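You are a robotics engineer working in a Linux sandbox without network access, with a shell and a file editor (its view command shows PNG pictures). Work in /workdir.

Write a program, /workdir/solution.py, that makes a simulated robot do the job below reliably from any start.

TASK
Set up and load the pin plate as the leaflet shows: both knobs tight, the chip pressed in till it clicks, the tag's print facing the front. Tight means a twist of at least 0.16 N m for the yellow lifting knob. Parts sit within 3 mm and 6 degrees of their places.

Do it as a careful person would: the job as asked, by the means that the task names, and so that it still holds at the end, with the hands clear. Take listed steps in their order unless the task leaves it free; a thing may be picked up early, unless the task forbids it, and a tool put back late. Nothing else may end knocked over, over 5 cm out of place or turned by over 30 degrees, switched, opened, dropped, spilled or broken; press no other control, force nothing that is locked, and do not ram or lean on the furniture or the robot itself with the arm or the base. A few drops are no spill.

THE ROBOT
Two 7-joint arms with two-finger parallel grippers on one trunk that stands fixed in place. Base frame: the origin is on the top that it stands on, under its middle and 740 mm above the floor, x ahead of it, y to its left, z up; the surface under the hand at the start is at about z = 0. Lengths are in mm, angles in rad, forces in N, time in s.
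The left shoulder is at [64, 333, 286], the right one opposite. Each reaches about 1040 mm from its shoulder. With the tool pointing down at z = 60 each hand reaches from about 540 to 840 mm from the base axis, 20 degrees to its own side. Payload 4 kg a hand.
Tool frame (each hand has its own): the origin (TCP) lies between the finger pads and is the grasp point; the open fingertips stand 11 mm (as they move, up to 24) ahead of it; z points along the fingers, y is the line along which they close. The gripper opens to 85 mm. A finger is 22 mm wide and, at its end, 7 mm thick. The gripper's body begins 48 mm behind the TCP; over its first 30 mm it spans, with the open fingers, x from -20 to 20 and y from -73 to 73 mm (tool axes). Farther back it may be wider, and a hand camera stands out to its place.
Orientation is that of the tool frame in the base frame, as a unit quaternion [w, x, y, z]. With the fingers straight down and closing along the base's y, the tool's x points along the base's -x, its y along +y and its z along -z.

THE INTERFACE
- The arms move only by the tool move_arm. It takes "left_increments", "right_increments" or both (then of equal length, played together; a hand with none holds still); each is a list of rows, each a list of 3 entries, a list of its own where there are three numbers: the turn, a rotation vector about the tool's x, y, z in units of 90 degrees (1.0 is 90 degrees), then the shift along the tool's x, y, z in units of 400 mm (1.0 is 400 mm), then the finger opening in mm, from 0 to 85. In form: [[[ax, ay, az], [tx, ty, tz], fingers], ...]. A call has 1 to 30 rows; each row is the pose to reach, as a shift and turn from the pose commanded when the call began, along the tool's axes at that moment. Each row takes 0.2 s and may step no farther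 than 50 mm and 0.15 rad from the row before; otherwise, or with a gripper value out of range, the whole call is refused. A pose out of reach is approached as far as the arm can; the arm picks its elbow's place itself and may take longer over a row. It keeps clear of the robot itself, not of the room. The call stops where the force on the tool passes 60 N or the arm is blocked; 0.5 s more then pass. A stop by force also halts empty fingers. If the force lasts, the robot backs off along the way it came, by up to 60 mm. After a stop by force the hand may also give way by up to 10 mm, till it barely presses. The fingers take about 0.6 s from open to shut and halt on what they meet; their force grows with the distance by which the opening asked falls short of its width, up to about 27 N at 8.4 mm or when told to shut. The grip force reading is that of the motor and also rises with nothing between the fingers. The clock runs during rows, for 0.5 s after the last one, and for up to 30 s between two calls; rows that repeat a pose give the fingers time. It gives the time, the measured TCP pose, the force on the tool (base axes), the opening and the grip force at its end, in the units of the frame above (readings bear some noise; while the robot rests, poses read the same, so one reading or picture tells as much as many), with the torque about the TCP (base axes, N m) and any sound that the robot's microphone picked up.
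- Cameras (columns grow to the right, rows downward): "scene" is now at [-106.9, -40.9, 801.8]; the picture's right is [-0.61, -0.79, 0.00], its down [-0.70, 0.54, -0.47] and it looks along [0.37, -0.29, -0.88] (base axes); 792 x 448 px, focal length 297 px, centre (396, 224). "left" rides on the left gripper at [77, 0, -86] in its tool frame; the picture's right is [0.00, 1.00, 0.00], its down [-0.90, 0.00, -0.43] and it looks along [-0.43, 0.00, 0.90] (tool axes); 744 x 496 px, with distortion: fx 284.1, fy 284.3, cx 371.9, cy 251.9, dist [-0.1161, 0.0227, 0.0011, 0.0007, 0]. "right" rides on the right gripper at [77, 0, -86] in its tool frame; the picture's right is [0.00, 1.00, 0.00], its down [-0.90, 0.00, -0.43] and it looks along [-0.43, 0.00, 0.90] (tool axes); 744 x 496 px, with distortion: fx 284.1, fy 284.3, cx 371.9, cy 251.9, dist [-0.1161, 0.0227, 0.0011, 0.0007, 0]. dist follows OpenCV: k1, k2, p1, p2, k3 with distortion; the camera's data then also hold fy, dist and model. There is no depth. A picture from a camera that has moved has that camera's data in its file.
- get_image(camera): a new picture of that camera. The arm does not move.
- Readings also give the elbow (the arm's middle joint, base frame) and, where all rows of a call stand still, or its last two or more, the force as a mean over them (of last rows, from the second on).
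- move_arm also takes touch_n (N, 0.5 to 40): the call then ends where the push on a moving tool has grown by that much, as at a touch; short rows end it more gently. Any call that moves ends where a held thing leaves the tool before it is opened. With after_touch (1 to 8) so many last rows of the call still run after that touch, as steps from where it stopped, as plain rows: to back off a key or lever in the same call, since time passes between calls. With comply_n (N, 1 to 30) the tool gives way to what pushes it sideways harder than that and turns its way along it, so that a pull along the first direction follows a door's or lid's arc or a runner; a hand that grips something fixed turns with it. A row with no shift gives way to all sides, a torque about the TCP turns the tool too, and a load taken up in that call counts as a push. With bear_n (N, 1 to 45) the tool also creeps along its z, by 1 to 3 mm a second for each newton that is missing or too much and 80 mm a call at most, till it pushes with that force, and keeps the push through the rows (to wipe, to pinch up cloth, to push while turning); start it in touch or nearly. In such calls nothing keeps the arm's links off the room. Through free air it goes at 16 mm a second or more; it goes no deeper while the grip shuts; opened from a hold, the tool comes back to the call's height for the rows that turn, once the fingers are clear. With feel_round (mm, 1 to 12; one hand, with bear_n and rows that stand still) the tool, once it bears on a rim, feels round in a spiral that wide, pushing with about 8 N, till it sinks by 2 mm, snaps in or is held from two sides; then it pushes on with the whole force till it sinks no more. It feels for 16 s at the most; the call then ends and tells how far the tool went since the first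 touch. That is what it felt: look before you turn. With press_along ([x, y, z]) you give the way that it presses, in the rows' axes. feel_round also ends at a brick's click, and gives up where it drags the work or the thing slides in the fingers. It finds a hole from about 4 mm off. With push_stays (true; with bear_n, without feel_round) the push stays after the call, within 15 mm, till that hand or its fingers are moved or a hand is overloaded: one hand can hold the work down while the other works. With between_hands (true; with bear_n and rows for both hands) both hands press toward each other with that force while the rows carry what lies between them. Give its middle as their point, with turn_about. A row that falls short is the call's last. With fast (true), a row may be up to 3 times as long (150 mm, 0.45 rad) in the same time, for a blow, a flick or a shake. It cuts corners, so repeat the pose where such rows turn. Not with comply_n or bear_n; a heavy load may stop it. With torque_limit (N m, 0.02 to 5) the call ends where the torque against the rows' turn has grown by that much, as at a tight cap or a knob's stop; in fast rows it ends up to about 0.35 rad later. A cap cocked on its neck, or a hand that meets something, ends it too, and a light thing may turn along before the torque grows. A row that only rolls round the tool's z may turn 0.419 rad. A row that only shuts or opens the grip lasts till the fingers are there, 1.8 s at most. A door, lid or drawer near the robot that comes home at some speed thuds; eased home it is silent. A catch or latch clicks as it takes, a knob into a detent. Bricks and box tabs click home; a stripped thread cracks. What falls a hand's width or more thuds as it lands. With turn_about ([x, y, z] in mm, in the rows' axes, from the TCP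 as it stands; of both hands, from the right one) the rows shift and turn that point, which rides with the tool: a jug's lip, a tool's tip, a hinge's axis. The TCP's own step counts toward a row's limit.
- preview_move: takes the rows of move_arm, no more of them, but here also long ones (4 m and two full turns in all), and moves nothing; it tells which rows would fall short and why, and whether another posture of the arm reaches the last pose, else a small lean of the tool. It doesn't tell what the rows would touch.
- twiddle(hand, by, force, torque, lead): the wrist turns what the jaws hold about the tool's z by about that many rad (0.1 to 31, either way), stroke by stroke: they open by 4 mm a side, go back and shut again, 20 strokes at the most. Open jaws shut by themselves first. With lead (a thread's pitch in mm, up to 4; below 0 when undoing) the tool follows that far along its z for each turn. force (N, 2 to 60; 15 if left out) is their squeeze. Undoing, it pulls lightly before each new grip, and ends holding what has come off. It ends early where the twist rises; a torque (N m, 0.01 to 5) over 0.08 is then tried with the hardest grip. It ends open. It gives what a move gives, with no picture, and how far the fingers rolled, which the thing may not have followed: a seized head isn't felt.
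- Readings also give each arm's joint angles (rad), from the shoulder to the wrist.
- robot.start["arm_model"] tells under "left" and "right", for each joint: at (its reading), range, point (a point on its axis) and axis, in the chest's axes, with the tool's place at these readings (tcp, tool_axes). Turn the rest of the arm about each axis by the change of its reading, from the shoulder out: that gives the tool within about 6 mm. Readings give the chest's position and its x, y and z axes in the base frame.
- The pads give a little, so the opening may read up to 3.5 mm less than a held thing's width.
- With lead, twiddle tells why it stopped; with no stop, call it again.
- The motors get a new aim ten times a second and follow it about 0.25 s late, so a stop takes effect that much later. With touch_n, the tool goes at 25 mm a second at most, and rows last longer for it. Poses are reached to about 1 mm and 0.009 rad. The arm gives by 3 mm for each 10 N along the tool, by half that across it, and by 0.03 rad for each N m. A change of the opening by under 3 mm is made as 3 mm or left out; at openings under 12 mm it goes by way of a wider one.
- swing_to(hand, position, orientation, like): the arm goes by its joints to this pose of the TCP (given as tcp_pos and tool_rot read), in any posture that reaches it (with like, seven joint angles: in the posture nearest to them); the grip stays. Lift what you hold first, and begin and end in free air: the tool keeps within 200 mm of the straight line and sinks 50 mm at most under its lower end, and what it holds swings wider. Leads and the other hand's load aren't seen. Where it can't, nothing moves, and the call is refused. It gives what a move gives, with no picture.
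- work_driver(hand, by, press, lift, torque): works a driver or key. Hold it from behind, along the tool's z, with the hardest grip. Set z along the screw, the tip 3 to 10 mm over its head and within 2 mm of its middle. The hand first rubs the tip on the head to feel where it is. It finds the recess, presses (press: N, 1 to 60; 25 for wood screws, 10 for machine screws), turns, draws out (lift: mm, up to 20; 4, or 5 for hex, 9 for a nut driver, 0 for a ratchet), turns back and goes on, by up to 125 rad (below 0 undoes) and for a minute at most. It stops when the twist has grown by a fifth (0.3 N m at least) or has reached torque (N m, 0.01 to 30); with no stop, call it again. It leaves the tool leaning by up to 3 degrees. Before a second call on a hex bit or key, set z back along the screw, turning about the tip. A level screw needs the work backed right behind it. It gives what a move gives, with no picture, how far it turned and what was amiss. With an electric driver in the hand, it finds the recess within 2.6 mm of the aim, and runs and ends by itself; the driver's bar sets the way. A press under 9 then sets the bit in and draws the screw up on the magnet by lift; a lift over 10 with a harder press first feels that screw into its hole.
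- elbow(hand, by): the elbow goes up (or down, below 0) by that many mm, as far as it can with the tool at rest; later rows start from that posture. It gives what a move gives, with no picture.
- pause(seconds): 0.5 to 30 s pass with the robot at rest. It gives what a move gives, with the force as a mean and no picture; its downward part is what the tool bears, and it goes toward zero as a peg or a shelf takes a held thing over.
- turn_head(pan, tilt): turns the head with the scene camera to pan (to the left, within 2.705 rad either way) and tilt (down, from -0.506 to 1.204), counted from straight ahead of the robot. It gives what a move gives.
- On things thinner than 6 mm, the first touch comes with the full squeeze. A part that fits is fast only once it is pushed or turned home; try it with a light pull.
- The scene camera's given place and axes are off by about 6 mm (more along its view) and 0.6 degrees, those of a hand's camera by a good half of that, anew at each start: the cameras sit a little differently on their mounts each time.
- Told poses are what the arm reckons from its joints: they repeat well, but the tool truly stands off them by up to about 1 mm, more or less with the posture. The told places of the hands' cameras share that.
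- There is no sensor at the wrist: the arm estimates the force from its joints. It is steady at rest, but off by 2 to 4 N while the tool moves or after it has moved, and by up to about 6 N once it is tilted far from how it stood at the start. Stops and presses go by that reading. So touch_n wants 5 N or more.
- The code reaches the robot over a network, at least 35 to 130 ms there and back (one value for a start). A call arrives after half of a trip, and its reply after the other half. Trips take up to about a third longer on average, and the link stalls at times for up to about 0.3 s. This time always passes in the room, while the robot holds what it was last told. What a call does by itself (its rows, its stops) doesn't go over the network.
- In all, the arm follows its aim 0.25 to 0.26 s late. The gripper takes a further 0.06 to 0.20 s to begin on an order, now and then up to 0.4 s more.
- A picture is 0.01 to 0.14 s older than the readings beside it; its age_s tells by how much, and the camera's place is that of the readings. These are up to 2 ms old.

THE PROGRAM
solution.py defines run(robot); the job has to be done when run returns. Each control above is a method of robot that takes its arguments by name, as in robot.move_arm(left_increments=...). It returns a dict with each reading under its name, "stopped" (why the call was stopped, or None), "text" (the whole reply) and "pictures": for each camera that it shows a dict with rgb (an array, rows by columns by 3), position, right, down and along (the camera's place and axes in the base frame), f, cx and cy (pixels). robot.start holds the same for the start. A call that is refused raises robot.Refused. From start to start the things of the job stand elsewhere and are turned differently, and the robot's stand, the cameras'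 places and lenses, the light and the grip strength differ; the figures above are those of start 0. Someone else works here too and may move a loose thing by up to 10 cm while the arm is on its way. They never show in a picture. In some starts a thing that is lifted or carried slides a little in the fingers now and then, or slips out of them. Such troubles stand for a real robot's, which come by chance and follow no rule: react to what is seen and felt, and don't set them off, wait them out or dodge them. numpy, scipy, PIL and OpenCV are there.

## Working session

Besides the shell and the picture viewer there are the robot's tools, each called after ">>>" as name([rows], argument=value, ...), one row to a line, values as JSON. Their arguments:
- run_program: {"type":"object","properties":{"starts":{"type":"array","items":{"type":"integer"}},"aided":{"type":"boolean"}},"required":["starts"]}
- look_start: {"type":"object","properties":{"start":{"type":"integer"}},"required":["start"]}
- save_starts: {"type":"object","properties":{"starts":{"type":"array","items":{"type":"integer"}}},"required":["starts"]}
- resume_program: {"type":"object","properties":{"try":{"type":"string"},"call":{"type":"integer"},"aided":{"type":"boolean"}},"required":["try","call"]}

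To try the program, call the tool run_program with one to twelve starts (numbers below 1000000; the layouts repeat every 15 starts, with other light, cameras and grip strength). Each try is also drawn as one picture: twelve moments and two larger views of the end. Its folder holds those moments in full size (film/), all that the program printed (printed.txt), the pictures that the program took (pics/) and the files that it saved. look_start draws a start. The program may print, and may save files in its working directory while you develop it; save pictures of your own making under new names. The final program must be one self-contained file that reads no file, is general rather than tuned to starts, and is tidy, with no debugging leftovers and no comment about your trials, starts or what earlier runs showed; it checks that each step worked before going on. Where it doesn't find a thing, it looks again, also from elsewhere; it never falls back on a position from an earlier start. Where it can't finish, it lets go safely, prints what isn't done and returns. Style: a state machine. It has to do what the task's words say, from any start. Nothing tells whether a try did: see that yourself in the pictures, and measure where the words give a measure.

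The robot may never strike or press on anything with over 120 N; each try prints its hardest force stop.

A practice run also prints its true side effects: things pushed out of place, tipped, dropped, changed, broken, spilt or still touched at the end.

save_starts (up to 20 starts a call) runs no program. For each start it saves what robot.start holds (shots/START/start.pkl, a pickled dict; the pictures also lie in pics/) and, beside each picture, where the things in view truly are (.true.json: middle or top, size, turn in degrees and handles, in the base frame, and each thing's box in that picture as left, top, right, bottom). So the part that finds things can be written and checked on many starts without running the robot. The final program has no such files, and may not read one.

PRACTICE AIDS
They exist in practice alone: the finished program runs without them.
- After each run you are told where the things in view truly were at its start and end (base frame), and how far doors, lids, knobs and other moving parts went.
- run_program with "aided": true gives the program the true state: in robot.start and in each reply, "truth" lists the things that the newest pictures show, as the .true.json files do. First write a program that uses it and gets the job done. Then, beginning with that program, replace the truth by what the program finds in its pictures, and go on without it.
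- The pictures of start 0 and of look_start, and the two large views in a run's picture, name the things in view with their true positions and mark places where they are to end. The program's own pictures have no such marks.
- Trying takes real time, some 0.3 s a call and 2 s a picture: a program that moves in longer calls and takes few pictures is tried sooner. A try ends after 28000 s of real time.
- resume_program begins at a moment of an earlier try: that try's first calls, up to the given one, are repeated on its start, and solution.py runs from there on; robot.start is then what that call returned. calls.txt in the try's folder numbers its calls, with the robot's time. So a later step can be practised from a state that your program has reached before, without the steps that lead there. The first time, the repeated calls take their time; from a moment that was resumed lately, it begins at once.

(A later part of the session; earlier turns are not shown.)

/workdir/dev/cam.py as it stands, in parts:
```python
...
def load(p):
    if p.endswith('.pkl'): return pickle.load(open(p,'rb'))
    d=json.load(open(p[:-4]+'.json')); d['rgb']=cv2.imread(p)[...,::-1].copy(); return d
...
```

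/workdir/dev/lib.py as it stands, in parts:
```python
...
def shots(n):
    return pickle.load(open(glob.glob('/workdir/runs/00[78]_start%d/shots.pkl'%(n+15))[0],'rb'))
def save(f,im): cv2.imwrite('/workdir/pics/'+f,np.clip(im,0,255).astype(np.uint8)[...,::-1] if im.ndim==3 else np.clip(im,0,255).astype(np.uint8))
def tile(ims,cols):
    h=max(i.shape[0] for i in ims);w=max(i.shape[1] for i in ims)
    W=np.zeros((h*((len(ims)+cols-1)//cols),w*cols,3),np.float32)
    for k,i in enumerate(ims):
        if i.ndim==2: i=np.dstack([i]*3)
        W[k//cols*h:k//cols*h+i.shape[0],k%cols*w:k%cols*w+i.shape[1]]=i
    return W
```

```bash
cd /workdir; cat src/30_hand.py src/40_view.py src/42_plate.py
```

```text
# ------------------------------------------------------------------ motion

class Hand:
    """One arm of the robot, moved by absolute tool poses."""

    def __init__(self, robot, readings, side):
        self.robot, self.readings, self.side = robot, readings, side
        self.arm = Arm(robot.start, side)
        self.asked = min(self.opening, 85.0)
        self.aim = self.pos, self.axes

    def _read(self, name):
        return self.readings[f"{self.side}_{name}"]

    @property
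    def pos(self):
        return np.array(self._read("tcp_pos"), float)

    @property
    def axes(self):
        return Rotation.from_quat(np.roll(self._read("tool_rot"), -1)).as_matrix()

    @property
    def joints(self):
        return np.array(self._read("joint angles"), float)

    @property
    def force(self):
        return np.array(self._read("contact_force"), float)

    @property
    def opening(self):
        return float(self._read("opening"))

    @property
    def twist(self):
        """The torque against turning clockwise, seen from above."""
        return float(self._read("ft_torque")[2])

    def call(self, control, **arguments):
        try:
            reply = getattr(self.robot, control)(**arguments)
        except self.robot.Refused as refusal:
            raise Setback(f"{control} was refused: {refusal}") from refusal
        self.readings.update(reply)
        return reply

    def rows(self, poses):
        pos, axes = self.aim
        return [[(turn_of(axes.T @ a) / (np.pi / 2)).tolist(), (axes.T @ (p - pos) / 400).tolist(), self.asked]
                for p, a in poses]

    def follow(self, poses, **options):
        """Passes through tool poses, one row each."""
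        reply = self.call("move_arm", **{f"{self.side}_increments": self.rows(poses)}, **options)
        pos, axes = self.aim = poses[-1]
        astray = norm(pos - self.pos) > 3 or norm(turn_of(axes.T @ self.axes)) > 0.05
        if reply["stopped"] or "bear_n" in options or astray:
            self.aim = self.pos, self.axes
        return reply

    def line(self, pos=None, axes=None, step=30.0):
        """Poses on a straight way from the present aim; what is left out stays as it is."""
        start, frame = self.aim
        shift = np.zeros(3) if pos is None else pos - start
        spin = np.zeros(3) if axes is None else turn_of(axes @ frame.T)
        count = int(min(max(norm(shift) / step, norm(spin) / 0.12) + 1, 28))
        return [(start + share * shift, turn(share * spin) @ frame) for share in np.arange(1, count + 1) / count]

    def move(self, pos=None, axes=None, step=30.0, hold=0, **options):
        poses = self.line(pos, axes, step)
        return self.follow(poses + poses[-1:] * hold, **options)

    def grip(self, opening):
        self.asked = float(np.clip(opening, 0, 85))
        return self.move(hold=1)

    def swing(self, q):
        joints, axes = self.arm.forward(q)
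        reply = self.call("swing_to", hand=self.side, position=joints[7].tolist(), like=q.tolist(),
                          orientation=np.roll(Rotation.from_matrix(axes).as_quat(), 1).tolist())
        self.aim = joints[7], axes
        if reply["stopped"] or norm(self.pos - joints[7]) > 3:
            self.aim = self.pos, self.axes
        if reply["stopped"] or norm(self.pos - joints[7]) > 15:
            raise Setback(f"the {self.side} arm did not arrive: {reply['stopped']}")

    def capsules(self, q):
        """The arm in a posture, as an obstacle for the other one."""
        p, axes = self.arm.forward(q)
        camera = p[7] + axes @ vec(70, 0, -130)
        return [(p[0] * (1, 1, 0), p[0], COLUMN_RADIUS), (p[0] + 60 * UP, p[1], COLUMN_RADIUS + 10),
                (p[1], p[3], 75), (p[3], p[5], 70), (p[5], p[6], 65), (p[6], p[7], 90), (camera, camera, 65)]


# ------------------------------------------------------------------ vision

class View:
    """A picture with its camera. `told` is the camera's pose as the robot gives it."""

    def __init__(self, picture, side=None, hand=None):
        self.side = side
        self.rgb = np.asarray(picture["rgb"], np.float32)
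        self.focal = vec(picture["f"], picture.get("fy", picture["f"]))
        self.centre = vec(picture["cx"], picture["cy"])
        self.dist = np.array(picture.get("dist", np.zeros(5)), float)
        axes = np.array([picture["right"], picture["down"], picture["along"]], float).T
        self.told = np.array(picture["position"], float), Rotation.from_matrix(axes).as_matrix()
        self.origin, self.axes = self.told
        self.free = np.zeros(self.rgb.shape[:2], np.uint8)
        self.free[2:-2, 2:-2] = 1
        self.holes = np.zeros((0, 3)), np.zeros((0, 2))
        if hand is not None:
            self.tool = hand.pos, hand.axes
            self._hide(hand_balls(hand.opening))

    def _hide(self, balls):
        middles = carry(balls, *self.tool)
        depth = (middles - self.origin) @ self.axes[:, 2]
        for (u, v), radius, d in zip(self.project(middles), balls[:, 3], depth):
            if d > 25 and abs(u) < 2000 and abs(v) < 2000:
                size = self.focal[0] * (radius + 4.5) / d
                cv2.circle(self.free, (int(u), int(v)), int(size), 0, -1)

    def correct(self, error):
        """Places the camera by a shift and a turn in its own axes."""
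        origin, axes = self.told
        self.origin, self.axes = origin + axes @ error[:3], axes @ turn(error[3:])

    def project(self, points):
        """Pixels of points; those behind the camera or far aside land outside the picture."""
        seen = (np.asarray(points) - self.origin) @ self.axes
        depth = np.maximum(seen[..., 2], 1e-3)
        x, y = np.clip(seen[..., 0] / depth, -9, 9), np.clip(seen[..., 1] / depth, -9, 9)
        k1, k2, p1, p2, k3 = self.dist
        r2 = x * x + y * y
        near = np.minimum(r2, 4.5)
        scale = 1 + near * (k1 + near * (k2 + near * k3))
        bent = np.stack([x * scale + 2 * p1 * x * y + p2 * (r2 + 2 * x * x),
                         y * scale + 2 * p2 * x * y + p1 * (r2 + 2 * y * y)], -1)
        return bent * self.focal + self.centre

    def sample(self, points, image=None):
        """The picture's values at points (rows, columns, 3), and which of them it shows."""
        pixels = self.project(points).astype(np.float32)
        values = cv2.remap(self.rgb if image is None else image, pixels, None, cv2.INTER_LINEAR)
        return values, cv2.remap(self.free, pixels, None, cv2.INTER_NEAREST) > 0

    def through(self, points, z):
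        """Where the lines of sight to points meet the height z."""
        rays = points - self.origin
        return self.origin + rays * ((z - self.origin[2]) / rays[..., 2])[..., None]


def grid(low, high, step, z):
    """Points of a level grid; rows run along x and columns along y."""
    x, y = np.meshgrid(np.arange(low[0], high[0] + step / 2, step),
                       np.arange(low[1], high[1] + step / 2, step), indexing="ij")
    return np.stack([x, y, np.full_like(x, z, float)], -1)


def ring_kernel(inner, outer):
    size = int(np.ceil(outer)) + 1
    r = np.hypot(*np.mgrid[-size:size + 1, -size:size + 1])
    kernel = (np.clip(outer - r + 0.5, 0, 1) - np.clip(inner - r + 0.5, 0, 1) * (inner > 0)).astype(np.float32)
    return kernel / kernel.sum()


def peaks(score, least, apart):
    """Rows and columns of the local maxima over `least`, the best first."""
    top = cv2.dilate(score, np.ones((2 * apart + 1,) * 2, np.uint8))
    found = np.argwhere((score >= top) & (score > least))
    return found[np.argsort(-score[tuple(found.T)])]


# ------------------------------------------- finding the plate by its holes

def hole_score(view, points, step):
    """How much each point of a level grid looks like the middle of a hole."""
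    values, shown = view.sample(points)
    grey = values.mean(-1)
    inner = cv2.filter2D(grey, -1, ring_kernel((HOLE_RADIUS - 1.6) / step, HOLE_RADIUS / step))
    outer = cv2.filter2D(grey, -1, ring_kernel(HOLE_RADIUS / step, (HOLE_RADIUS + 1.6) / step))
    size = int(2 * (HOLE_RADIUS + 1.6) / step)
    return (outer - inner) / (outer + 10) * cv2.erode(shown.astype(np.uint8), np.ones((size, size), np.uint8))


def match_plate(view):
    """Searches a view for the plate's pattern of holes. Notes the holes that fit, and gives the plate or None."""
    points = grid(*WORK_AREA, 1.0, PLATE_TOP)
    found = points[tuple(peaks(hole_score(view, points, 1.0), 0.15, 5)[:70].T)]
    spots, model = found[:, :2] @ (1, 1j), PLATE_HOLES[:, :2] @ (1, 1j)
    first, second = np.array(list(itertools.permutations(range(len(model)), 2))).T
    spans = model[second] - model[first]
    most, plate = 11, None
    for a, b in itertools.combinations(spots[:30], 2):
        alike = np.abs(np.abs(spans) - abs(b - a)) < 0.06 * abs(b - a)
        if abs(b - a) < 90 or not alike.any():
            continue
        spin = (b - a) / spans[alike]
        origin = a - spin * model[first[alike]]
        apart = np.abs((origin[:, None] + spin[:, None] * model)[..., None] - spots)
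        fits = apart.min(-1) < 2.2
        best = fits.sum(-1).argmax()
        if fits[best].sum() > most:
            most = fits[best].sum()
            plate = Plate(vec(origin[best].real, origin[best].imag, 0), np.angle(spin[best]))
            view.holes = PLATE_HOLES[fits[best]], view.project(found[apart[best].argmin(-1)[fits[best]]])
    return plate


def spot_holes(view, plate, holes, search):
    """Those of the holes (x, y, z in the plate's frame) that the view shows, and their pixels."""
    step, margin = 0.4, 16
    half = search + margin * step
    patch = grid((-half, -half), (half, half), step, 0.0)
    seen, pixels = [], []
    for hole in holes:
        middle = plate.at(hole[:2], hole[2])
        sight = view.origin - middle
        if sight[2] < 0.5 * norm(sight):
            continue
        score = hole_score(view, middle + patch, step)[margin:-margin, margin:-margin]
        i, j = np.unravel_index(score.argmax(), score.shape)
        if score[i, j] > 0.15 and 0 < i < len(score) - 1 and 0 < j < len(score) - 1:
            shift = vec(summit(score[i - 1:i + 2, j]), summit(score[i, j - 1:j + 2]), 0) * step
            seen.append(hole)
            pixels.append(view.project(middle + patch[i + margin, j + margin] + shift))
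    return np.reshape(seen, (-1, 3)), np.reshape(pixels, (-1, 2))


def summit(three):
    """Where a parabola through three neighbouring values peaks."""
    return (three[0] - three[2]) / min(2 * (three[0] + three[2] - 2 * three[1]), -1e-9)


MOUNT_SPREAD = vec(3, 3, 5, 0.007, 0.007, 0.007)
POSTURE_SPREAD = vec(0.5, 0.5, 0.5, 0.001, 0.001, 0.001)
PIXEL_SPREAD = 0.2


def misfit(view, plate, error):
    view.correct(error)
    holes, pixels = view.holes
    return (view.project(plate.at(holes[:, :2], holes[:, 2])) - pixels).ravel() / PIXEL_SPREAD


def calibrate(views, plate, mounts):
    """Fits the plate and each hand camera's place on its mount to the holes spotted in the views."""
    views = [view for view in views if len(view.holes[0]) >= 4]

    def unpack(x):
        return Plate(x[:3], x[3]), dict(zip(SIDES, x[4:16].reshape(2, 6) * MOUNT_SPREAD)), x[16:].reshape(-1, 6)

    def residuals(x):
        plate, mounts, postures = unpack(x)
        fits = [misfit(view, plate, mounts[view.side] + own * POSTURE_SPREAD) for view, own in zip(views, postures)]
        return np.concatenate([soften(np.concatenate(fits)), x[4:], [x[2] / 1.0]])

    guess = [plate.origin, [plate.yaw], *(mounts[side] / MOUNT_SPREAD for side in SIDES), np.zeros(6 * len(views))]
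    return unpack(least_squares(residuals, np.concatenate(guess), x_scale="jac", max_nfev=40).x)[:2]


def soften(residuals):
    """Lets far-off residuals count for little in a least-squares fit."""
    return np.sign(residuals) * np.sqrt(4 * np.log1p(residuals ** 2 / 4))


def settle(view, plate, mount):
    """Places a view's camera by its mount and, where it shows enough holes, by those."""
    own = np.zeros(6)
    if len(view.holes[0]) >= 4:
        own = least_squares(lambda x: np.r_[soften(misfit(view, plate, mount + x * POSTURE_SPREAD)), x], own).x
    view.correct(mount)
    reckoned = view.origin, view.axes
    view.correct(mount + own * POSTURE_SPREAD)
    view.reckoned = reckoned
```

```bash
cd /workdir; cat src/50_cell.py dev/lib.py dev/xlib.py dev/fake.py dev/build.sh
```

```text
# ------------------------------------------- the robot, and what it knows

PARKING = {"right": (vec(330, -760, 400), np.radians(300)), "left": (vec(330, 160, 400), np.radians(180))}
LEANS = np.radians([0, 12, 24, 36, 47, -24, -40, 60])
CAMERA = vec(77, 0, -86)


@dataclass
class Station:
    """A tool pose at a part or its place, and the posture that is `rise` above it."""
    pos: np.ndarray
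    axes: np.ndarray
    rise: float
    above: np.ndarray


@dataclass
class Transfer:
    cost: float
    hand: Hand
    grasp: Grasp
    opening: float
    pick: Station
    place: Station


class Cell:
    def __init__(self, robot):
        self.robot = robot
        self.readings = dict(robot.start)
        self.hands = {side: Hand(robot, self.readings, side) for side in SIDES}
        self.mounts = {side: np.zeros(6) for side in SIDES}
        self.plate, self.leaflet = None, None
        self.parts = []
        self.parked = {}

    def planner(self, hand, without=None, other=None):
        """A planner for one arm. `other` is the other arm's posture, if not its present one."""
        fixtures, things = Obstacles(), Obstacles()
        fixtures.box((70, 0, -50), (360, 950, 50), np.eye(3))
        things.post((0, 0), 52, 85)
        things.box((15, 0, 95), (68, 35, 22), np.eye(3))
        things.capsule((0, 0, 100), (-150, 0, 740), 35)
        things.capsule((-130, 0, 790), (-130, 0, 790), 110)
        things.box((-137, -400, 100), (100, 500, 220), about(1, -np.radians(25)))
        if self.plate:
            frame = about(2, self.plate.yaw)
            blocks = [((0, 0), PLATE_HALF, PLATE_TOP), ((0, 0), (10, 182), 8)]
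            blocks += [(stud, (4, 4), STUD_TOP) for stud in STUDS]
            blocks += [(rack, half, top) for rack in RACKS for half, top in ((RACK_HALF, RACK_TOP), ((9, 52), 8))]
            for middle, half, top in blocks:
                fixtures.box(self.plate.at(middle, 0), (*half, top), frame)
        for part in self.parts:
            if part is not without:
                part.block(things)
        partner = self.partner(hand)
        for capsule in partner.capsules(partner.joints if other is None else other):
            things.capsule(*capsule)
        return Planner(hand.arm, fixtures, things)

    def partner(self, hand):
        return self.hands[SIDES[1 - SIDES.index(hand.side)]]

    def go(self, hand, q, balls, without=None):
        path = self.planner(hand, without).path(hand.joints, q, balls)
        if path is None:
            raise Setback(f"the {hand.side} arm has no clear way")
        for posture in path:
            hand.swing(posture)

    def viewpoint(self, hand, camera, headings, lean, other=None):
        """A posture that has the hand's camera at a place, or None."""
        axes = tool_axes(headings, np.full(len(headings), lean))
        cost, _, q = self.planner(hand, other=other).postures(camera - axes @ CAMERA, axes, hand_balls(85))
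        return q[np.argmin(cost + travel_cost(q, hand.joints))] if len(cost) else None

    def parking(self, hand):
        if hand.side not in self.parked:
            camera, heading = PARKING[hand.side]
            self.parked[hand.side] = self.viewpoint(hand, camera, np.array([heading]), 0.0)
        return self.parked[hand.side]

    def park(self, hand):
        if norm(hand.arm.forward(self.parking(hand))[0][7] - hand.pos) > 10:
            self.go(hand, self.parking(hand), hand_balls(hand.opening))

    def picture(self, hand):
        view = View(hand.call("get_image", camera=hand.side)["pictures"][hand.side], hand.side, hand)
        view.correct(self.mounts[hand.side])
        if self.plate:
            view.holes = spot_holes(view, self.plate, PLATE_HOLES, 3.0)
            settle(view, self.plate, self.mounts[hand.side])
        return view

    def plan(self, part, goal, sides=SIDES, leans=LEANS):
        """The easiest way for one hand to take a part to a goal in one grip, or None."""
        best = None
        headings = np.radians([90, -90, 0, 180] if part.kind is TAG else [0])
        grasps = [make_grasp(part.kind, lean, heading, (part, goal)) for lean in leans for heading in headings]
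        for side in sides:
            hand = self.hands[side]
            planner = self.planner(hand, part, self.parking(self.partner(hand)))
            for grasp in filter(None, grasps):
                opening = min(grasp.width + 12, 85)
                ends = []
                for spot in (part, goal):
                    pos, axes = grasp.poses(spot)
                    rise = TRAVEL_HEIGHT + 4 - spot.foot[2] + spot.kind.radius * (not spot.upright)
                    cost, pose, q = planner.postures(pos, axes, np.r_[hand_balls(opening), hand_balls(grasp.width)], rise)
                    if not len(cost):
                        break
                    ends.append((cost, pos[pose], axes[pose], rise, q))
                else:
                    (pick_cost, *pick), (place_cost, *place) = ends
                    cost = ((pick_cost + travel_cost(pick[3], hand.joints))[:, None] + place_cost
                            + travel_cost(pick[3][:, None], place[3]))
                    i, j = np.unravel_index(cost.argmin(), cost.shape)
                    if best is None or cost[i, j] < best.cost:
                        stations = (Station(pos[k], axes[k], rise, q[k]) for k, (pos, axes, rise, q) in ((i, pick), (j, place)))
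                        best = Transfer(cost[i, j], hand, grasp, opening, *stations)
        return best


import glob,pickle,sys,time,types
exec(compile(''.join(open(f).read() for f in sorted(glob.glob('/workdir/src/*.py'))),'/workdir/solution_src.py','exec'))
open('/workdir/solution_src.py','w').write(''.join(open(f).read() for f in sorted(glob.glob('/workdir/src/*.py'))))
np.set_printoptions(precision=2,suppress=True,linewidth=200)
def shots(n):
    return pickle.load(open(glob.glob('/workdir/runs/00[78]_start%d/shots.pkl'%(n+15))[0],'rb'))
def save(f,im): cv2.imwrite('/workdir/pics/'+f,np.clip(im,0,255).astype(np.uint8)[...,::-1] if im.ndim==3 else np.clip(im,0,255).astype(np.uint8))
def tile(ims,cols):
    h=max(i.shape[0] for i in ims);w=max(i.shape[1] for i in ims)
    W=np.zeros((h*((len(ims)+cols-1)//cols),w*cols,3),np.float32)
    for k,i in enumerate(ims):
        if i.ndim==2: i=np.dstack([i]*3)
        W[k//cols*h:k//cols*h+i.shape[0],k%cols*w:k%cols*w+i.shape[1]]=i
    return W

import pickle,time,types
LOG=open('log.txt','a');SHOTS=[]
def log(*a):
    print(*a,file=LOG,flush=True)
def brief(h,r,tag=''):
    t=r['text'];extra=[l for l in t.split('\n') if not l.startswith(('stopped','left_','right_','chest','head','clock','truth','left joints','right joints'))]
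    log('  ',tag,'t%.1f'%r['clock'],'pos',h.pos,'F',h.force,'T',np.array(r[h.side+'_ft_torque']),'open',h.opening,'gf',r[h.side+'_gripper_force'],'stop',r['stopped'],' | '.join(extra)[:600],[k for k in r if not k.startswith(('left','right','chest','head','clock','truth','text','pictures','stopped'))])
def snap(c,h,tag):
    r=h.call('get_image',camera=h.side);p=r['pictures'][h.side]
    v=View(p,h.side,h);v.correct(c.mounts[h.side])
    if c.plate:
        v.holes=spot_holes(v,c.plate,PLATE_HOLES,3.0);settle(v,c.plate,c.mounts[h.side])
    SHOTS.append((tag,h.side,p,types.SimpleNamespace(pos=h.pos,axes=h.axes,opening=h.opening),r.get('truth')))
    v.truth=r.get('truth');return v
def truth_near(v,p,d=30):
    t=v.truth or [];t=t['things'] if isinstance(t,dict) else t
    return [(o['name'],o['centre'],o['tilt'],o['yaw']) for o in t if norm(np.array(o['centre'])-p)<d]
def told(v,p):
    return v.reckoned[0]+v.reckoned[1]@v.axes.T@(p-v.origin)
def survey(c):
    V=[]
    c.park(c.hands['left'])
    for side,cam,heading,lean in[('right',(80,-660,400),180,5),('right',(250,-480,250),200,25),('right',(340,-400,330),350,0),('right',(330,-480,250),300,-10),('right',None,0,0),('left',(130,-110,380),180,5),('left',(230,-280,300),230,20),('left',(310,-260,330),330,5)]:
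        h=c.hands[side]
        if cam is None: c.park(h);continue
        q=c.viewpoint(h,vec(*cam),np.radians(heading+vec(-10,0,10)),np.radians(lean));c.go(h,q,hand_balls(85));V.append(snap(c,h,'survey'))
    pl=[match_plate(v) for v in V];plate=pl[int(np.argmax([len(v.holes[0]) for v in V]))]
    plate,c.mounts=calibrate(V,plate,c.mounts)
    for v in V: v.correct(c.mounts[v.side]);v.holes=spot_holes(v,plate,PLATE_HOLES,3.)
    c.plate,c.mounts=calibrate(V,plate,c.mounts);log(c.plate,c.mounts)
    pickle.dump((c.plate.origin,c.plate.yaw,c.mounts),open('cal.pkl','wb'))
def load_cal(c,path):
    o,y,c.mounts=pickle.load(open(path,'rb'));c.plate=Plate(o,y)
def pick(c,part,goal,sides=SIDES,leans=LEANS):
    t=c.plan(part,goal,sides,leans);log(part.kind.name,part.foot,goal.foot,show(t),t.grasp.part.foot);h=t.hand
    c.park(c.partner(h));h.grip(t.opening)
    c.go(h,t.pick.above,hand_balls(t.opening))
    v=snap(c,h,'prepick '+part.kind.name);bias=told(v,part.middle)-part.middle;log('   bias',bias,len(v.holes[0]))
    brief(h,h.move(t.pick.pos+bias+25*UP,t.pick.axes),'down1')
    v=snap(c,h,'near '+part.kind.name)
    brief(h,h.move(t.pick.pos+bias,t.pick.axes,touch_n=10),'down2');log('   err',h.pos-t.pick.pos-bias,np.degrees(turn_of(h.axes@t.pick.axes.T)))
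    brief(h,h.grip(0),'grip')
    snap(c,h,'gripped '+part.kind.name)
    brief(h,h.move(h.pos+20*UP,step=8),'lift1')
    brief(h,h.move(t.pick.pos+t.pick.rise*UP),'lift2')
    v=snap(c,h,'lifted '+part.kind.name);log('   truth',truth_near(v,h.pos,45),'expected',t.grasp.carried(h.pos,h.axes).middle)
    c.go(h,t.place.above,np.r_[hand_balls(h.opening),t.grasp.part.balls()],part)
    v=snap(c,h,'preplace '+part.kind.name);t.bias=told(v,goal.middle)-goal.middle;log('   bias',t.bias,len(v.holes[0]),'truth',truth_near(v,h.pos,45),'expected',t.grasp.carried(h.pos,h.axes).middle)
    return t
def release(c,t,part,goal):
    h=t.hand
    brief(h,h.grip(t.opening),'open')
    brief(h,h.move(h.pos+20*UP,step=10),'up');h.move(t.place.pos+t.place.rise*UP,t.place.axes)
    v=snap(c,h,'placed '+part.kind.name);log('   truth',truth_near(v,goal.middle),'goal',goal.middle)
    part.foot,part.frame=goal.foot,goal.frame
def nearest(c,kind,p): return min((q for q in c.parts if q.kind is kind),key=lambda q:norm(q.foot[:2]-p))
np.set_printoptions(precision=2,suppress=True,linewidth=250)
def layout_of(robot):
    t=robot.start['truth'];t=t['things'] if isinstance(t,dict) else t
    b=[o['centre'] for o in t if 'billet' in o['name']]
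    return min(range(15),key=lambda n:sum(min(norm(np.array(x)-o['centre']) for o in T[n]) for x in b))
def setup(robot):
    c=Cell(robot);n=layout_of(robot);survey(c);c.parts=true_parts(T[n]);pl=c.plate
    for p in c.parts: p.foot=pl.at(p.foot[:2]-(200,{1:-440,8:-490,9:-490}.get(n,-390)),p.foot[2])
    return c
def resumed(robot,run,n):
    st=pickle.load(open('/workdir/shots/%d/start.pkl'%n,'rb'))
    log('start keys',[k for k in robot.start])
    for k,v in st.items(): robot.start.setdefault(k,v)
    c=Cell(robot);load_cal(c,'/workdir/runs/%s/cal.pkl'%run);c.parts=true_parts(T[n]);return c
T=pickle.load(open('/workdir/dev/truth.pkl','rb'))
KN={'nest pin':PIN,'green order tag':TAG,'blue data chip':CHIP,'yellow lifting knob':KNOB,'brass billet':BRASS,'aluminium billet':ALUMINIUM}
def true_parts(L):
    P=[]
    for o in L:
        k=KN.get(o['name'])
        if not k: continue
        c=np.array(o['centre'])
        if o['tilt'] in(0,180): P.append(Part(k,c-UP*k.length/2))
        else:
            ry=np.round((c[1]+130)/520)*520-130 if abs(c[1]+686)>3 else -750
            f=about(2,np.sign(c[1]-ry)*np.pi/2)@about(1,np.pi/2);P.append(Part(k,c-f[:,2]*21,f))
    return P
def fake_cell(n):
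    st=pickle.load(open('/workdir/shots/%d/start.pkl'%n,'rb'))
    c=Cell(types.SimpleNamespace(start=st));c.parts=true_parts(T[n]);c.plate=Plate(vec(200,{1:-440,8:-490,9:-490}.get(n,-390),0),0.)
    return c
def lean_of(ax): return np.degrees(np.arcsin(ax[2,0])),np.degrees(np.arctan2(ax[0,1],-ax[1,1]))
def show(t):
    if t is None: return 'NONE'
    return '%s c%.1f pick(l%.0f h%.0f) place(l%.0f h%.0f)'%(t.hand.side,t.cost,*lean_of(t.pick.axes),*lean_of(t.place.axes))
#!/bin/sh
# usage: dev/build.sh [extra files...]  -> solution.py
cd /workdir && cat src/*.py "$@" > solution.py && python3 -m py_compile solution.py && rm -rf __pycache__ && wc -l solution.py
```

```bash
cd /workdir; cat dev/x2.py dev/x3.py; ls runs; cat runs/014*/log.txt | cut -c1-260 | head -80
```

```text
def run(robot):
  try:
    c=setup(robot);pl=c.plate
    def down(t,goal,gap,over=2,n=8):
        h=t.hand;aim=t.place.pos+t.bias
        brief(h,h.move(aim+gap*UP,t.place.axes),'down1');log('   err',h.pos-aim-gap*UP,np.degrees(turn_of(h.axes@t.place.axes.T)))
        v=snap(c,h,'over');log('   bias',told(v,goal.middle)-goal.middle,len(v.holes[0]))
        brief(h,h.move(aim-over*UP,t.place.axes,touch_n=n,step=4),'insert');log('   err',h.pos-aim)
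        v=snap(c,h,'inserted');log('   truth',truth_near(v,goal.middle))
        return h,aim
    def feel(h,aim,goal,n=12):
        brief(h,h.move(bear_n=n,feel_round=4,press_along=(h.axes.T@-UP).tolist(),hold=1),'feel');log('   err',h.pos-aim)
        v=snap(c,h,'felt');log('   truth',truth_near(v,goal.middle))
    def chip():
        part=nearest(c,CHIP,(0,0));goal=Part(CHIP,pl.at(POCKET,12));t=pick(c,part,goal,leans=np.radians([0]))
        h,aim=down(t,goal,14);feel(h,aim,goal)
        release(c,t,part,goal)
        h.grip(0);top=pl.at(POCKET,32)+t.bias;pos=top-h.axes@vec(0,0,24)
        brief(h,h.move(pos+15*UP),'over');brief(h,h.move(pos-10*UP,touch_n=6,step=3),'touch top');log('   err',h.pos-pos)
        for n in(15,22,30,38,45):
            r=h.move(bear_n=n,hold=6);brief(h,r,'press top %d'%n);log('   err',h.pos-pos)
            if 'click' in r['text']: break
        h.move(pos+60*UP);v=snap(c,h,'pressed');log('   truth',truth_near(v,goal.middle))
    def knob(src,stud):
        part=nearest(c,KNOB,src);goal=Part(KNOB,pl.at(STUDS[stud],22))
        t=pick(c,part,goal,leans=[0.])
        h,aim=down(t,goal,12,4)
        for k in range(3):
            r=h.call('twiddle',hand=h.side,by=25,force=15,torque=0.2,lead=1.25);brief(h,r,'twiddle');log('   err',h.pos-aim)
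            v=snap(c,h,'twiddled');log('   truth',truth_near(v,goal.middle))
            if r['stopped']: break
        release(c,t,part,goal)
    def tag():
        part=nearest(c,TAG,(0,0));goal=Part(TAG,pl.at(SLOT,7));t=pick(c,part,goal,leans=np.radians([12,24,36]))
        h,aim=down(t,goal,18,4);feel(h,aim,goal)
        release(c,t,part,goal)
    for f in(chip,lambda:knob((29,-158),1),tag,lambda:knob((50,-654),0)):
        try: f()
        except Exception as e: log('FAIL',repr(e))
  finally: pickle.dump(SHOTS,open('shots.pkl','wb'))
def rollposes(h,heading,z,centre,step=.4):
    h0=h.heading;n=int(abs(heading-h0)/step)+1;p0=h.aim[0];h.heading=heading
    return [(p0+(centre+z*UP-p0)*s,tool_axes(h0+(heading-h0)*s,0.)) for s in np.arange(1,n+1)/n]
def head(h): return np.arctan2(h.axes[1,0],h.axes[0,0])
def run(robot):
  try:
    c=resumed(robot,'011_start15',0);h=c.hands['right'];h.asked=0.
    r=h.call('pause',seconds=.5);brief(h,r,'start');log(h.joints,np.degrees(head(h)));h.heading=h0=head(h)
    centre=h.pos*(1,1,0);z=h.pos[2]
    for d in(-4.5,4.5):
        log(h.robot.preview_move(right_increments=h.rows(rollposes(h,h0+d,z,centre,.2)))['text']);h.heading=h0
    def look():
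        v=snap(c,h,'stroke');log('   truth',truth_near(v,centre+40*UP))
    a=np.pi*3/4
    for k in range(20):
        z1=z-a/6.283*1.25
        r=h.follow(rollposes(h,h0-a,z1,centre),torque_limit=.55);brief(h,r,'stroke');did=(h0-head(h)+.3)%(2*np.pi)-.3;log('   did',did,h.joints);h.heading=h0-did
        z-=did/6.283*1.25
        brief(h,h.grip(40),'open');look()
        brief(h,h.follow(rollposes(h,h0,z,centre)),'back')
        brief(h,h.grip(0),'shut')
        if r['stopped'] and k>11: break
    for k in range(22):
        r=h.follow(rollposes(h,h.heading-(.03 if k<12 else .1),z,centre));brief(h,r,'step');log('   at',wrap(h0-head(h)))
    brief(h,h.grip(40),'open');look()
  finally: pickle.dump(SHOTS,open('shots.pkl','wb'))
002_start0
003_start0
004_start0
005_start3
006_start2
007_start15
007_start16
007_start17
007_start18
007_start19
007_start20
007_start21
007_start22
008_start23
008_start24
008_start25
008_start26
008_start27
008_start28
008_start29
009_start0
010_start0
011_start15
011_start4
011_start6
012_start4
013_start4
014_start15
start keys ['stopped', 'text', 'clock', 'left_tcp_pos', 'left_tool_rot', 'left_contact_force', 'left_ft_torque', 'left_opening', 'left_gripper_force', 'left_joint angles', 'left_elbow', 'right_tcp_pos', 'right_tool_rot', 'right_contact_force', 'right_ft_torque
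   start t330.0 pos [ 201.1 -521.8   60.6] F [ 0.9  0.2 -1.1] T [-0.01  0.15 -0.14] open 30.3 gf 44.9 stop None  []
[-1.62  0.58 -0.91  2.48  1.06  0.52  0.06] 15.06077287238733
every row is in reach
every row is in reach
   stroke t332.3 pos [ 199.8 -520.6   57.4] F [ 0.1  4.4 -6.4] T [ 0.07  0.17 -0.05] open 30.3 gf 45.0 stop None  []
   did 2.3616951360915035 [-0.99  0.4  -0.06  2.51  0.09  0.23 -1.25]
   open t334.5 pos [ 199.8 -520.6   57.4] F [ 1.7 -0.9  0.5] T [ 0.16  0.29 -0.14] open 40.3 gf 0.1 stop None  []
   truth [('yellow lifting knob', [200.0, -520.0, 41.0], 0, -94.0)]
   back t336.8 pos [ 203.2 -524.8   62.9] F [ 1.7 -0.6  0.8] T [ 0.07  0.21 -0.09] open 40.3 gf 0.2 stop None  []
   shut t337.9 pos [ 200.7 -520.2   63. ] F [0.5 7.6 3.8] T [ 0.4   0.4  -0.02] open 29.6 gf 44.8 stop None  []
   stroke t340.1 pos [ 199.4 -520.9   62.5] F [-5.3  8.  12.4] T [ 0.17  0.02 -0.05] open 29.2 gf 44.7 stop None  []
   did 2.357228906491411 [-0.96  0.38 -0.02  2.5   0.01  0.26 -1.16]
   open t341.6 pos [ 199.3 -520.8   62.5] F [2.1 0.  0.9] T [ 0.03  0.28 -0.08] open 40.0 gf 0.1 stop None  []
   truth [('yellow lifting knob', [200.0, -520.0, 41.0], 0, 134.0)]
   back t343.8 pos [ 204.6 -524.9   56.4] F [0.6 4.3 2.1] T [ 0.15  0.05 -0.14] open 40.3 gf 2.4 stop None  []
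   shut t345.0 pos [ 202.4 -519.5   56.7] F [-0.9 14.   6.6] T [ 0.44  0.07 -0.16] open 29.2 gf 44.2 stop None  []
   stroke t347.1 pos [ 198.7 -522.3   56.2] F [-2.8  7.5 -6. ] T [ 0.07  0.35 -0.04] open 29.2 gf 44.7 stop None  []
   did 2.35996189544136 [-0.98  0.41 -0.04  2.5   0.06  0.23 -1.2 ]
   open t349.1 pos [ 198.6 -522.3   56.1] F [ 3.2  0.2 -2. ] T [-0.04  0.36 -0.07] open 39.6 gf 0.0 stop None  []
   truth [('yellow lifting knob', [200.0, -520.0, 41.0], 0, 44.0)]
   back t351.3 pos [ 205.8 -524.3   61.8] F [3.1 8.5 1. ] T [ 0.31  0.21 -0.22] open 40.7 gf 3.9 stop None  []
   shut t352.5 pos [ 203.9 -519.6   62.5] F [ 0.9 19.5  5.7] T [ 0.35  0.26 -0.23] open 30.0 gf 44.9 stop None  []
   stroke t354.6 pos [ 197.8 -523.9   62.2] F [-6.2  9.1 14.6] T [0.26 0.42 0.04] open 30.0 gf 45.1 stop None  []
   did 2.358970509483187 [-0.95  0.38  0.01  2.51 -0.01  0.24 -1.13]
   open t356.2 pos [ 197.7 -523.9   62.1] F [ 2.1 -0.6 -0.7] T [ 0.07  0.31 -0.01] open 40.3 gf 0.0 stop None  []
   truth [('yellow lifting knob', [200.0, -520.0, 40.0], 0, -37.0)]
   back t358.3 pos [ 205.5 -525.4   55.1] F [1.8 7.4 1.6] T [ 0.14  0.36 -0.18] open 41.4 gf 3.6 stop None  []
   shut t359.7 pos [ 202.7 -519.7   55.5] F [-0.3 16.7 11. ] T [ 0.49  0.55 -0.13] open 29.2 gf 44.8 stop None  []
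   stroke t361.7 pos [ 198.5 -523.    55. ] F [-8.3  8.8 -5.2] T [ 0.03  0.02 -0.11] open 29.2 gf 45.0 stop None  []
   did 2.355502026719726 [-0.9   0.41  0.07  2.52 -0.13  0.21 -1.  ]
   open t363.3 pos [ 198.4 -523.    55. ] F [ 2.6  0.3 -0.4] T [-0.06  0.41 -0.16] open 39.6 gf 0.1 stop None  []
   truth [('yellow lifting knob', [200.0, -520.0, 40.0], 0, -105.0)]
   back t365.7 pos [ 205.4 -524.6   60.3] F [ 1.2 10.8 -1.2] T [ 0.11  0.47 -0.11] open 40.7 gf 5.5 stop None  []
   shut t367.1 pos [ 204.  -519.4   61.2] F [-0.4 20.5  7.6] T [ 0.39  0.34 -0.28] open 30.3 gf 45.1 stop None  []
   stroke t369.1 pos [ 197.8 -523.9   60.6] F [-9.3  9.3 11.3] T [0.39 0.23 0.16] open 30.3 gf 45.0 stop None  []
   did 2.35276531364002 [-0.87  0.39  0.11  2.5  -0.16  0.26 -0.97]
   open t370.7 pos [ 197.7 -523.9   60.6] F [ 2.3 -0.1 -1.6] T [ 0.02  0.34 -0.04] open 39.6 gf 0.0 stop None  []
   truth [('yellow lifting knob', [200.0, -520.0, 40.0], 0, -151.0)]
   back t372.8 pos [ 205.8 -525.1   54.9] F [-0.9  8.9  3.9] T [ 0.49  0.27 -0.12] open 40.7 gf 5.8 stop None  []
   shut t374.0 pos [ 203.8 -519.5   55.2] F [-3.  17.7  9.2] T [ 0.69  0.26 -0.2 ] open 29.2 gf 45.0 stop None  []
   stroke t376.0 pos [ 198.2 -523.6   54.7] F [-8.6 10.7 -3.9] T [0.1  0.08 0.05] open 29.2 gf 44.7 stop None  []
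   did 2.35996189544136 [-0.85  0.41  0.13  2.51 -0.21  0.22 -0.92]
   open t377.6 pos [ 198.  -523.5   54.6] F [ 2.7  1.4 -1.4] T [-0.11  0.42  0.08] open 39.6 gf 0.1 stop None  []
   truth [('yellow lifting knob', [200.0, -520.0, 40.0], 0, 164.0)]
   back t379.7 pos [ 206.2 -524.8   58.6] F [ 1.7 11.3 -0.7] T [ 0.29  0.27 -0.1 ] open 41.1 gf 5.6 stop None  []
   shut t381.1 pos [ 204.4 -519.2   59.8] F [ 0.2 21.1  8.3] T [ 0.58  0.07 -0.16] open 29.6 gf 44.9 stop None  []
   stroke t383.4 pos [ 197.7 -524.5   59.1] F [-14.1  11.3  12.7] T [ 0.23  0.02 -0.07] open 29.6 gf 45.3 stop None  []
   did 2.361695423946645 [-0.83  0.4   0.17  2.5  -0.26  0.26 -0.86]
   open t385.2 pos [ 197.5 -524.5   59.1] F [ 1.6  0.5 -1. ] T [-0.04  0.22 -0.11] open 40.0 gf 0.0 stop None  []
   truth [('yellow lifting knob', [200.0, -520.0, 40.0], 0, 136.0)]
   back t387.6 pos [ 205.6 -525.3   54.3] F [0.4 8.9 2.6] T [ 0.28  0.44 -0.21] open 41.1 gf 4.8 stop None  []
   shut t388.9 pos [ 203.3 -519.3   54.7] F [-0.9 20.9  8.3] T [ 0.24  0.41 -0.1 ] open 29.2 gf 45.2 stop None  []
   stroke t390.9 pos [ 198.2 -523.3   54. ] F [-12.4  11.2  -0.8] T [-0.12  0.21  0.1 ] open 29.2 gf 45.1 stop None  []
   did 2.361693695821739 [-0.83  0.41  0.16  2.51 -0.28  0.23 -0.85]
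   open t392.5 pos [ 198.1 -523.2   54. ] F [ 3.1 -0.1 -0.1] T [ 0.02  0.41 -0.05] open 39.6 gf 0.2 stop None  []
   truth [('yellow lifting knob', [200.0, -520.0, 40.0], 0, 105.0)]
   back t394.9 pos [ 206.4 -524.6   57.3] F [ 0.3 12.4  0.4] T [ 0.5   0.17 -0.24] open 41.1 gf 6.3 stop None  []
   shut t396.2 pos [ 202.5 -519.7   58.3] F [-4.9 21.5 10.1] T [ 0.45  0.23 -0.18] open 30.0 gf 45.2 stop None  []
   stroke t398.2 pos [ 198.5 -522.8   58. ] F [-12.1  12.5  12.3] T [ 0.52  0.46 -0.04] open 30.0 gf 44.6 stop None  []
   did 2.3527651897169375 [-0.82  0.4   0.18  2.51 -0.29  0.24 -0.83]
   open t399.8 pos [ 198.4 -522.8   58. ] F [ 3.  -1.4 -0.4] T [ 0.23  0.34 -0.17] open 40.3 gf 0.1 stop None  []
   truth [('yellow lifting knob', [200.0, -520.0, 40.0], 0, 98.0)]
   back t403.0 pos [ 207.3 -525.    53.9] F [-0.5 14.2  4.7] T [ 0.32  0.42 -0.16] open 42.5 gf 8.4 stop None  []
   shut t404.3 pos [ 203.5 -519.3   54.3] F [-2.8 23.9 11.3] T [ 0.49  0.37 -0.15] open 29.6 gf 44.8 stop None  []
   stroke t406.3 pos [ 198.2 -523.7   54.2] F [-14.6  11.8   2.8] T [0.53 0.29 0.  ] open 29.6 gf 44.8 stop None  []
   did 2.3572343708057244 [-0.89  0.41  0.09  2.52 -0.15  0.21 -0.98]
   open t407.9 pos [ 198.1 -523.6   54.1] F [ 2.7 -1.  -1.1] T [ 0.17  0.35 -0.05] open 39.6 gf 0.1 stop None  []
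   truth [('yellow lifting knob', [200.0, -520.0, 40.0], 0, 103.0)]
   back t411.6 pos [ 208.  -524.8   55. ] F [-0.6 16.6  1.3] T [ 0.34  0.17 -0.27] open 41.4 gf 8.1 stop None  []
   shut t413.0 pos [ 206.1 -518.7   56.2] F [-1.1 29.5 10.6] T [ 0.51  0.41 -0.32] open 29.2 gf 44.9 stop None  []
   stroke t415.0 pos [ 196.7 -526.    55.8] F [-14.5  12.6   9.3] T [0.21 0.   0.05] open 29.2 gf 44.8 stop None  []
   did 2.3527583691065206 [-0.95  0.41  0.01  2.5  -0.01  0.23 -1.12]
   open t416.6 pos [ 196.6 -526.    55.8] F [1.5 0.7 0.4] T [-0.03  0.24 -0.09] open 39.6 gf 0.0 stop None  []
   truth [('yellow lifting knob', [200.0, -520.0, 40.0], 0, 106.0)]
   back t418.8 pos [ 206.4 -524.9   54.5] F [-0.7 13.4  5.3] T [ 0.45  0.31 -0.22] open 41.4 gf 8.2 stop None  []
   shut t420.0 pos [ 203.8 -519.4   54.7] F [-5.8 23.2 11.3] T [ 0.49  0.27 -0.19] open 29.6 gf 45.1 stop None  []
   stroke t422.0 pos [ 197.9 -523.9   54.3] F [-14.2  12.    5.2] T [0.39 0.32 0.02] open 29.6 gf 44.9 stop None  []
   did 2.3527671736921727 [-0.93  0.41  0.04  2.51 -0.06  0.22 -1.07]
   open t423.6 pos [ 197.8 -523.8   54.2] F [ 1.5  0.  -0.6] T [ 0.04  0.24 -0.06] open 39.6 gf 0.1 stop None  []
```

View /workdir/start0/pics/000_scene.png

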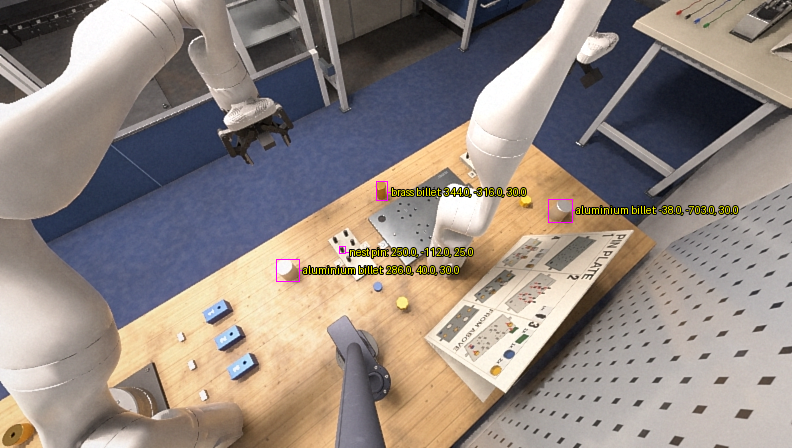

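```bash
cd /workdir; cat dev/sh.py dev/t7.py; cat > dev/v1.py <<'E'
exec(open('/workdir/dev/lib.py').read())
S=shots(int(sys.argv[1]));print([(s[0],np.round(s[1]['position'])) for s in S])
idx=[int(a) for a in sys.argv[2:]]
save('m.png',tile([S[i][1]['rgb'].astype(np.float32) for i in idx],2))
st=pickle.load(open('/workdir/shots/0/start.pkl','rb'));print(st['arm_model']['right']['range'])
E
python3 dev/v1.py 2 1 2 3 4 5 6
```

```text
# usage: sh.py run regex [cols scale x0 y0 x1 y1]
exec(open('/workdir/dev/lib.py').read());import re
S=pickle.load(open('/workdir/runs/%s/shots.pkl'%sys.argv[1],'rb'))
cols=int(sys.argv[3]) if len(sys.argv)>3 else 3;sc=float(sys.argv[4]) if len(sys.argv)>4 else .7
box=list(map(int,sys.argv[5:9])) or [0,0,744,496];ims=[]
for k,(tag,side,p,h,t) in enumerate(S):
    if re.search(sys.argv[2],'%d %s'%(k,tag)):
        im=cv2.resize(np.asarray(p['rgb'])[box[1]:box[3],box[0]:box[2]],None,fx=sc,fy=sc,interpolation=cv2.INTER_CUBIC if sc>1 else cv2.INTER_AREA)
        cv2.putText(im,'%d %s'%(k,tag),(4,14),0,.5,(255,0,255),1);ims.append(im)
save('m.png',tile(ims,cols))
exec(open('/workdir/dev/lib.py').read())
ims=[]
for n in range(15):
    S=shots(n);V=[View(p,c,h) for c,p,h,t,j in S if h is not None]
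    G=grid((-120,-920),(440,200),1.5,15)
    best=np.full(G.shape[:2],1e9);im=np.zeros(G.shape,np.float32)
    for v in V:
        val,ok=v.sample(G);d=norm(G[...,:2]-v.origin[:2])/v.origin[2]+100*~ok
        m=d<best;im[m]=val[m];best[m]=d[m]
    im=np.ascontiguousarray(im);cv2.putText(im,str(n),(5,25),0,.9,(255,0,255),2);ims.append(im)
save('m.png',tile(ims[:8],2));save('m2.png',tile(ims[8:],2))
[('right', array([  80., -660.,  400.])), ('right', array([  50., -570.,  380.])), ('right', array([ 339., -400.,  330.])), ('right', array([ 349., -230.,  330.])), ('right', array([ 329., -480.,  250.])), ('right', array([ 289., -701.,  390.])), ('scene', array([-142.,  -63.,  801.])), ('left', array([ 129., -110.,  380.])), ('left', array([ 229., -280.,  300.])), ('left', array([309., -60., 391.]))]
[[-3.05433, 3.05433], [-2.19911, 2.19911], [-3.05433, 3.05433], [0.03491, 2.53073], [-3.05433, 3.05433], [-2.04204, 2.04204], [-3.05433, 3.05433]]
```

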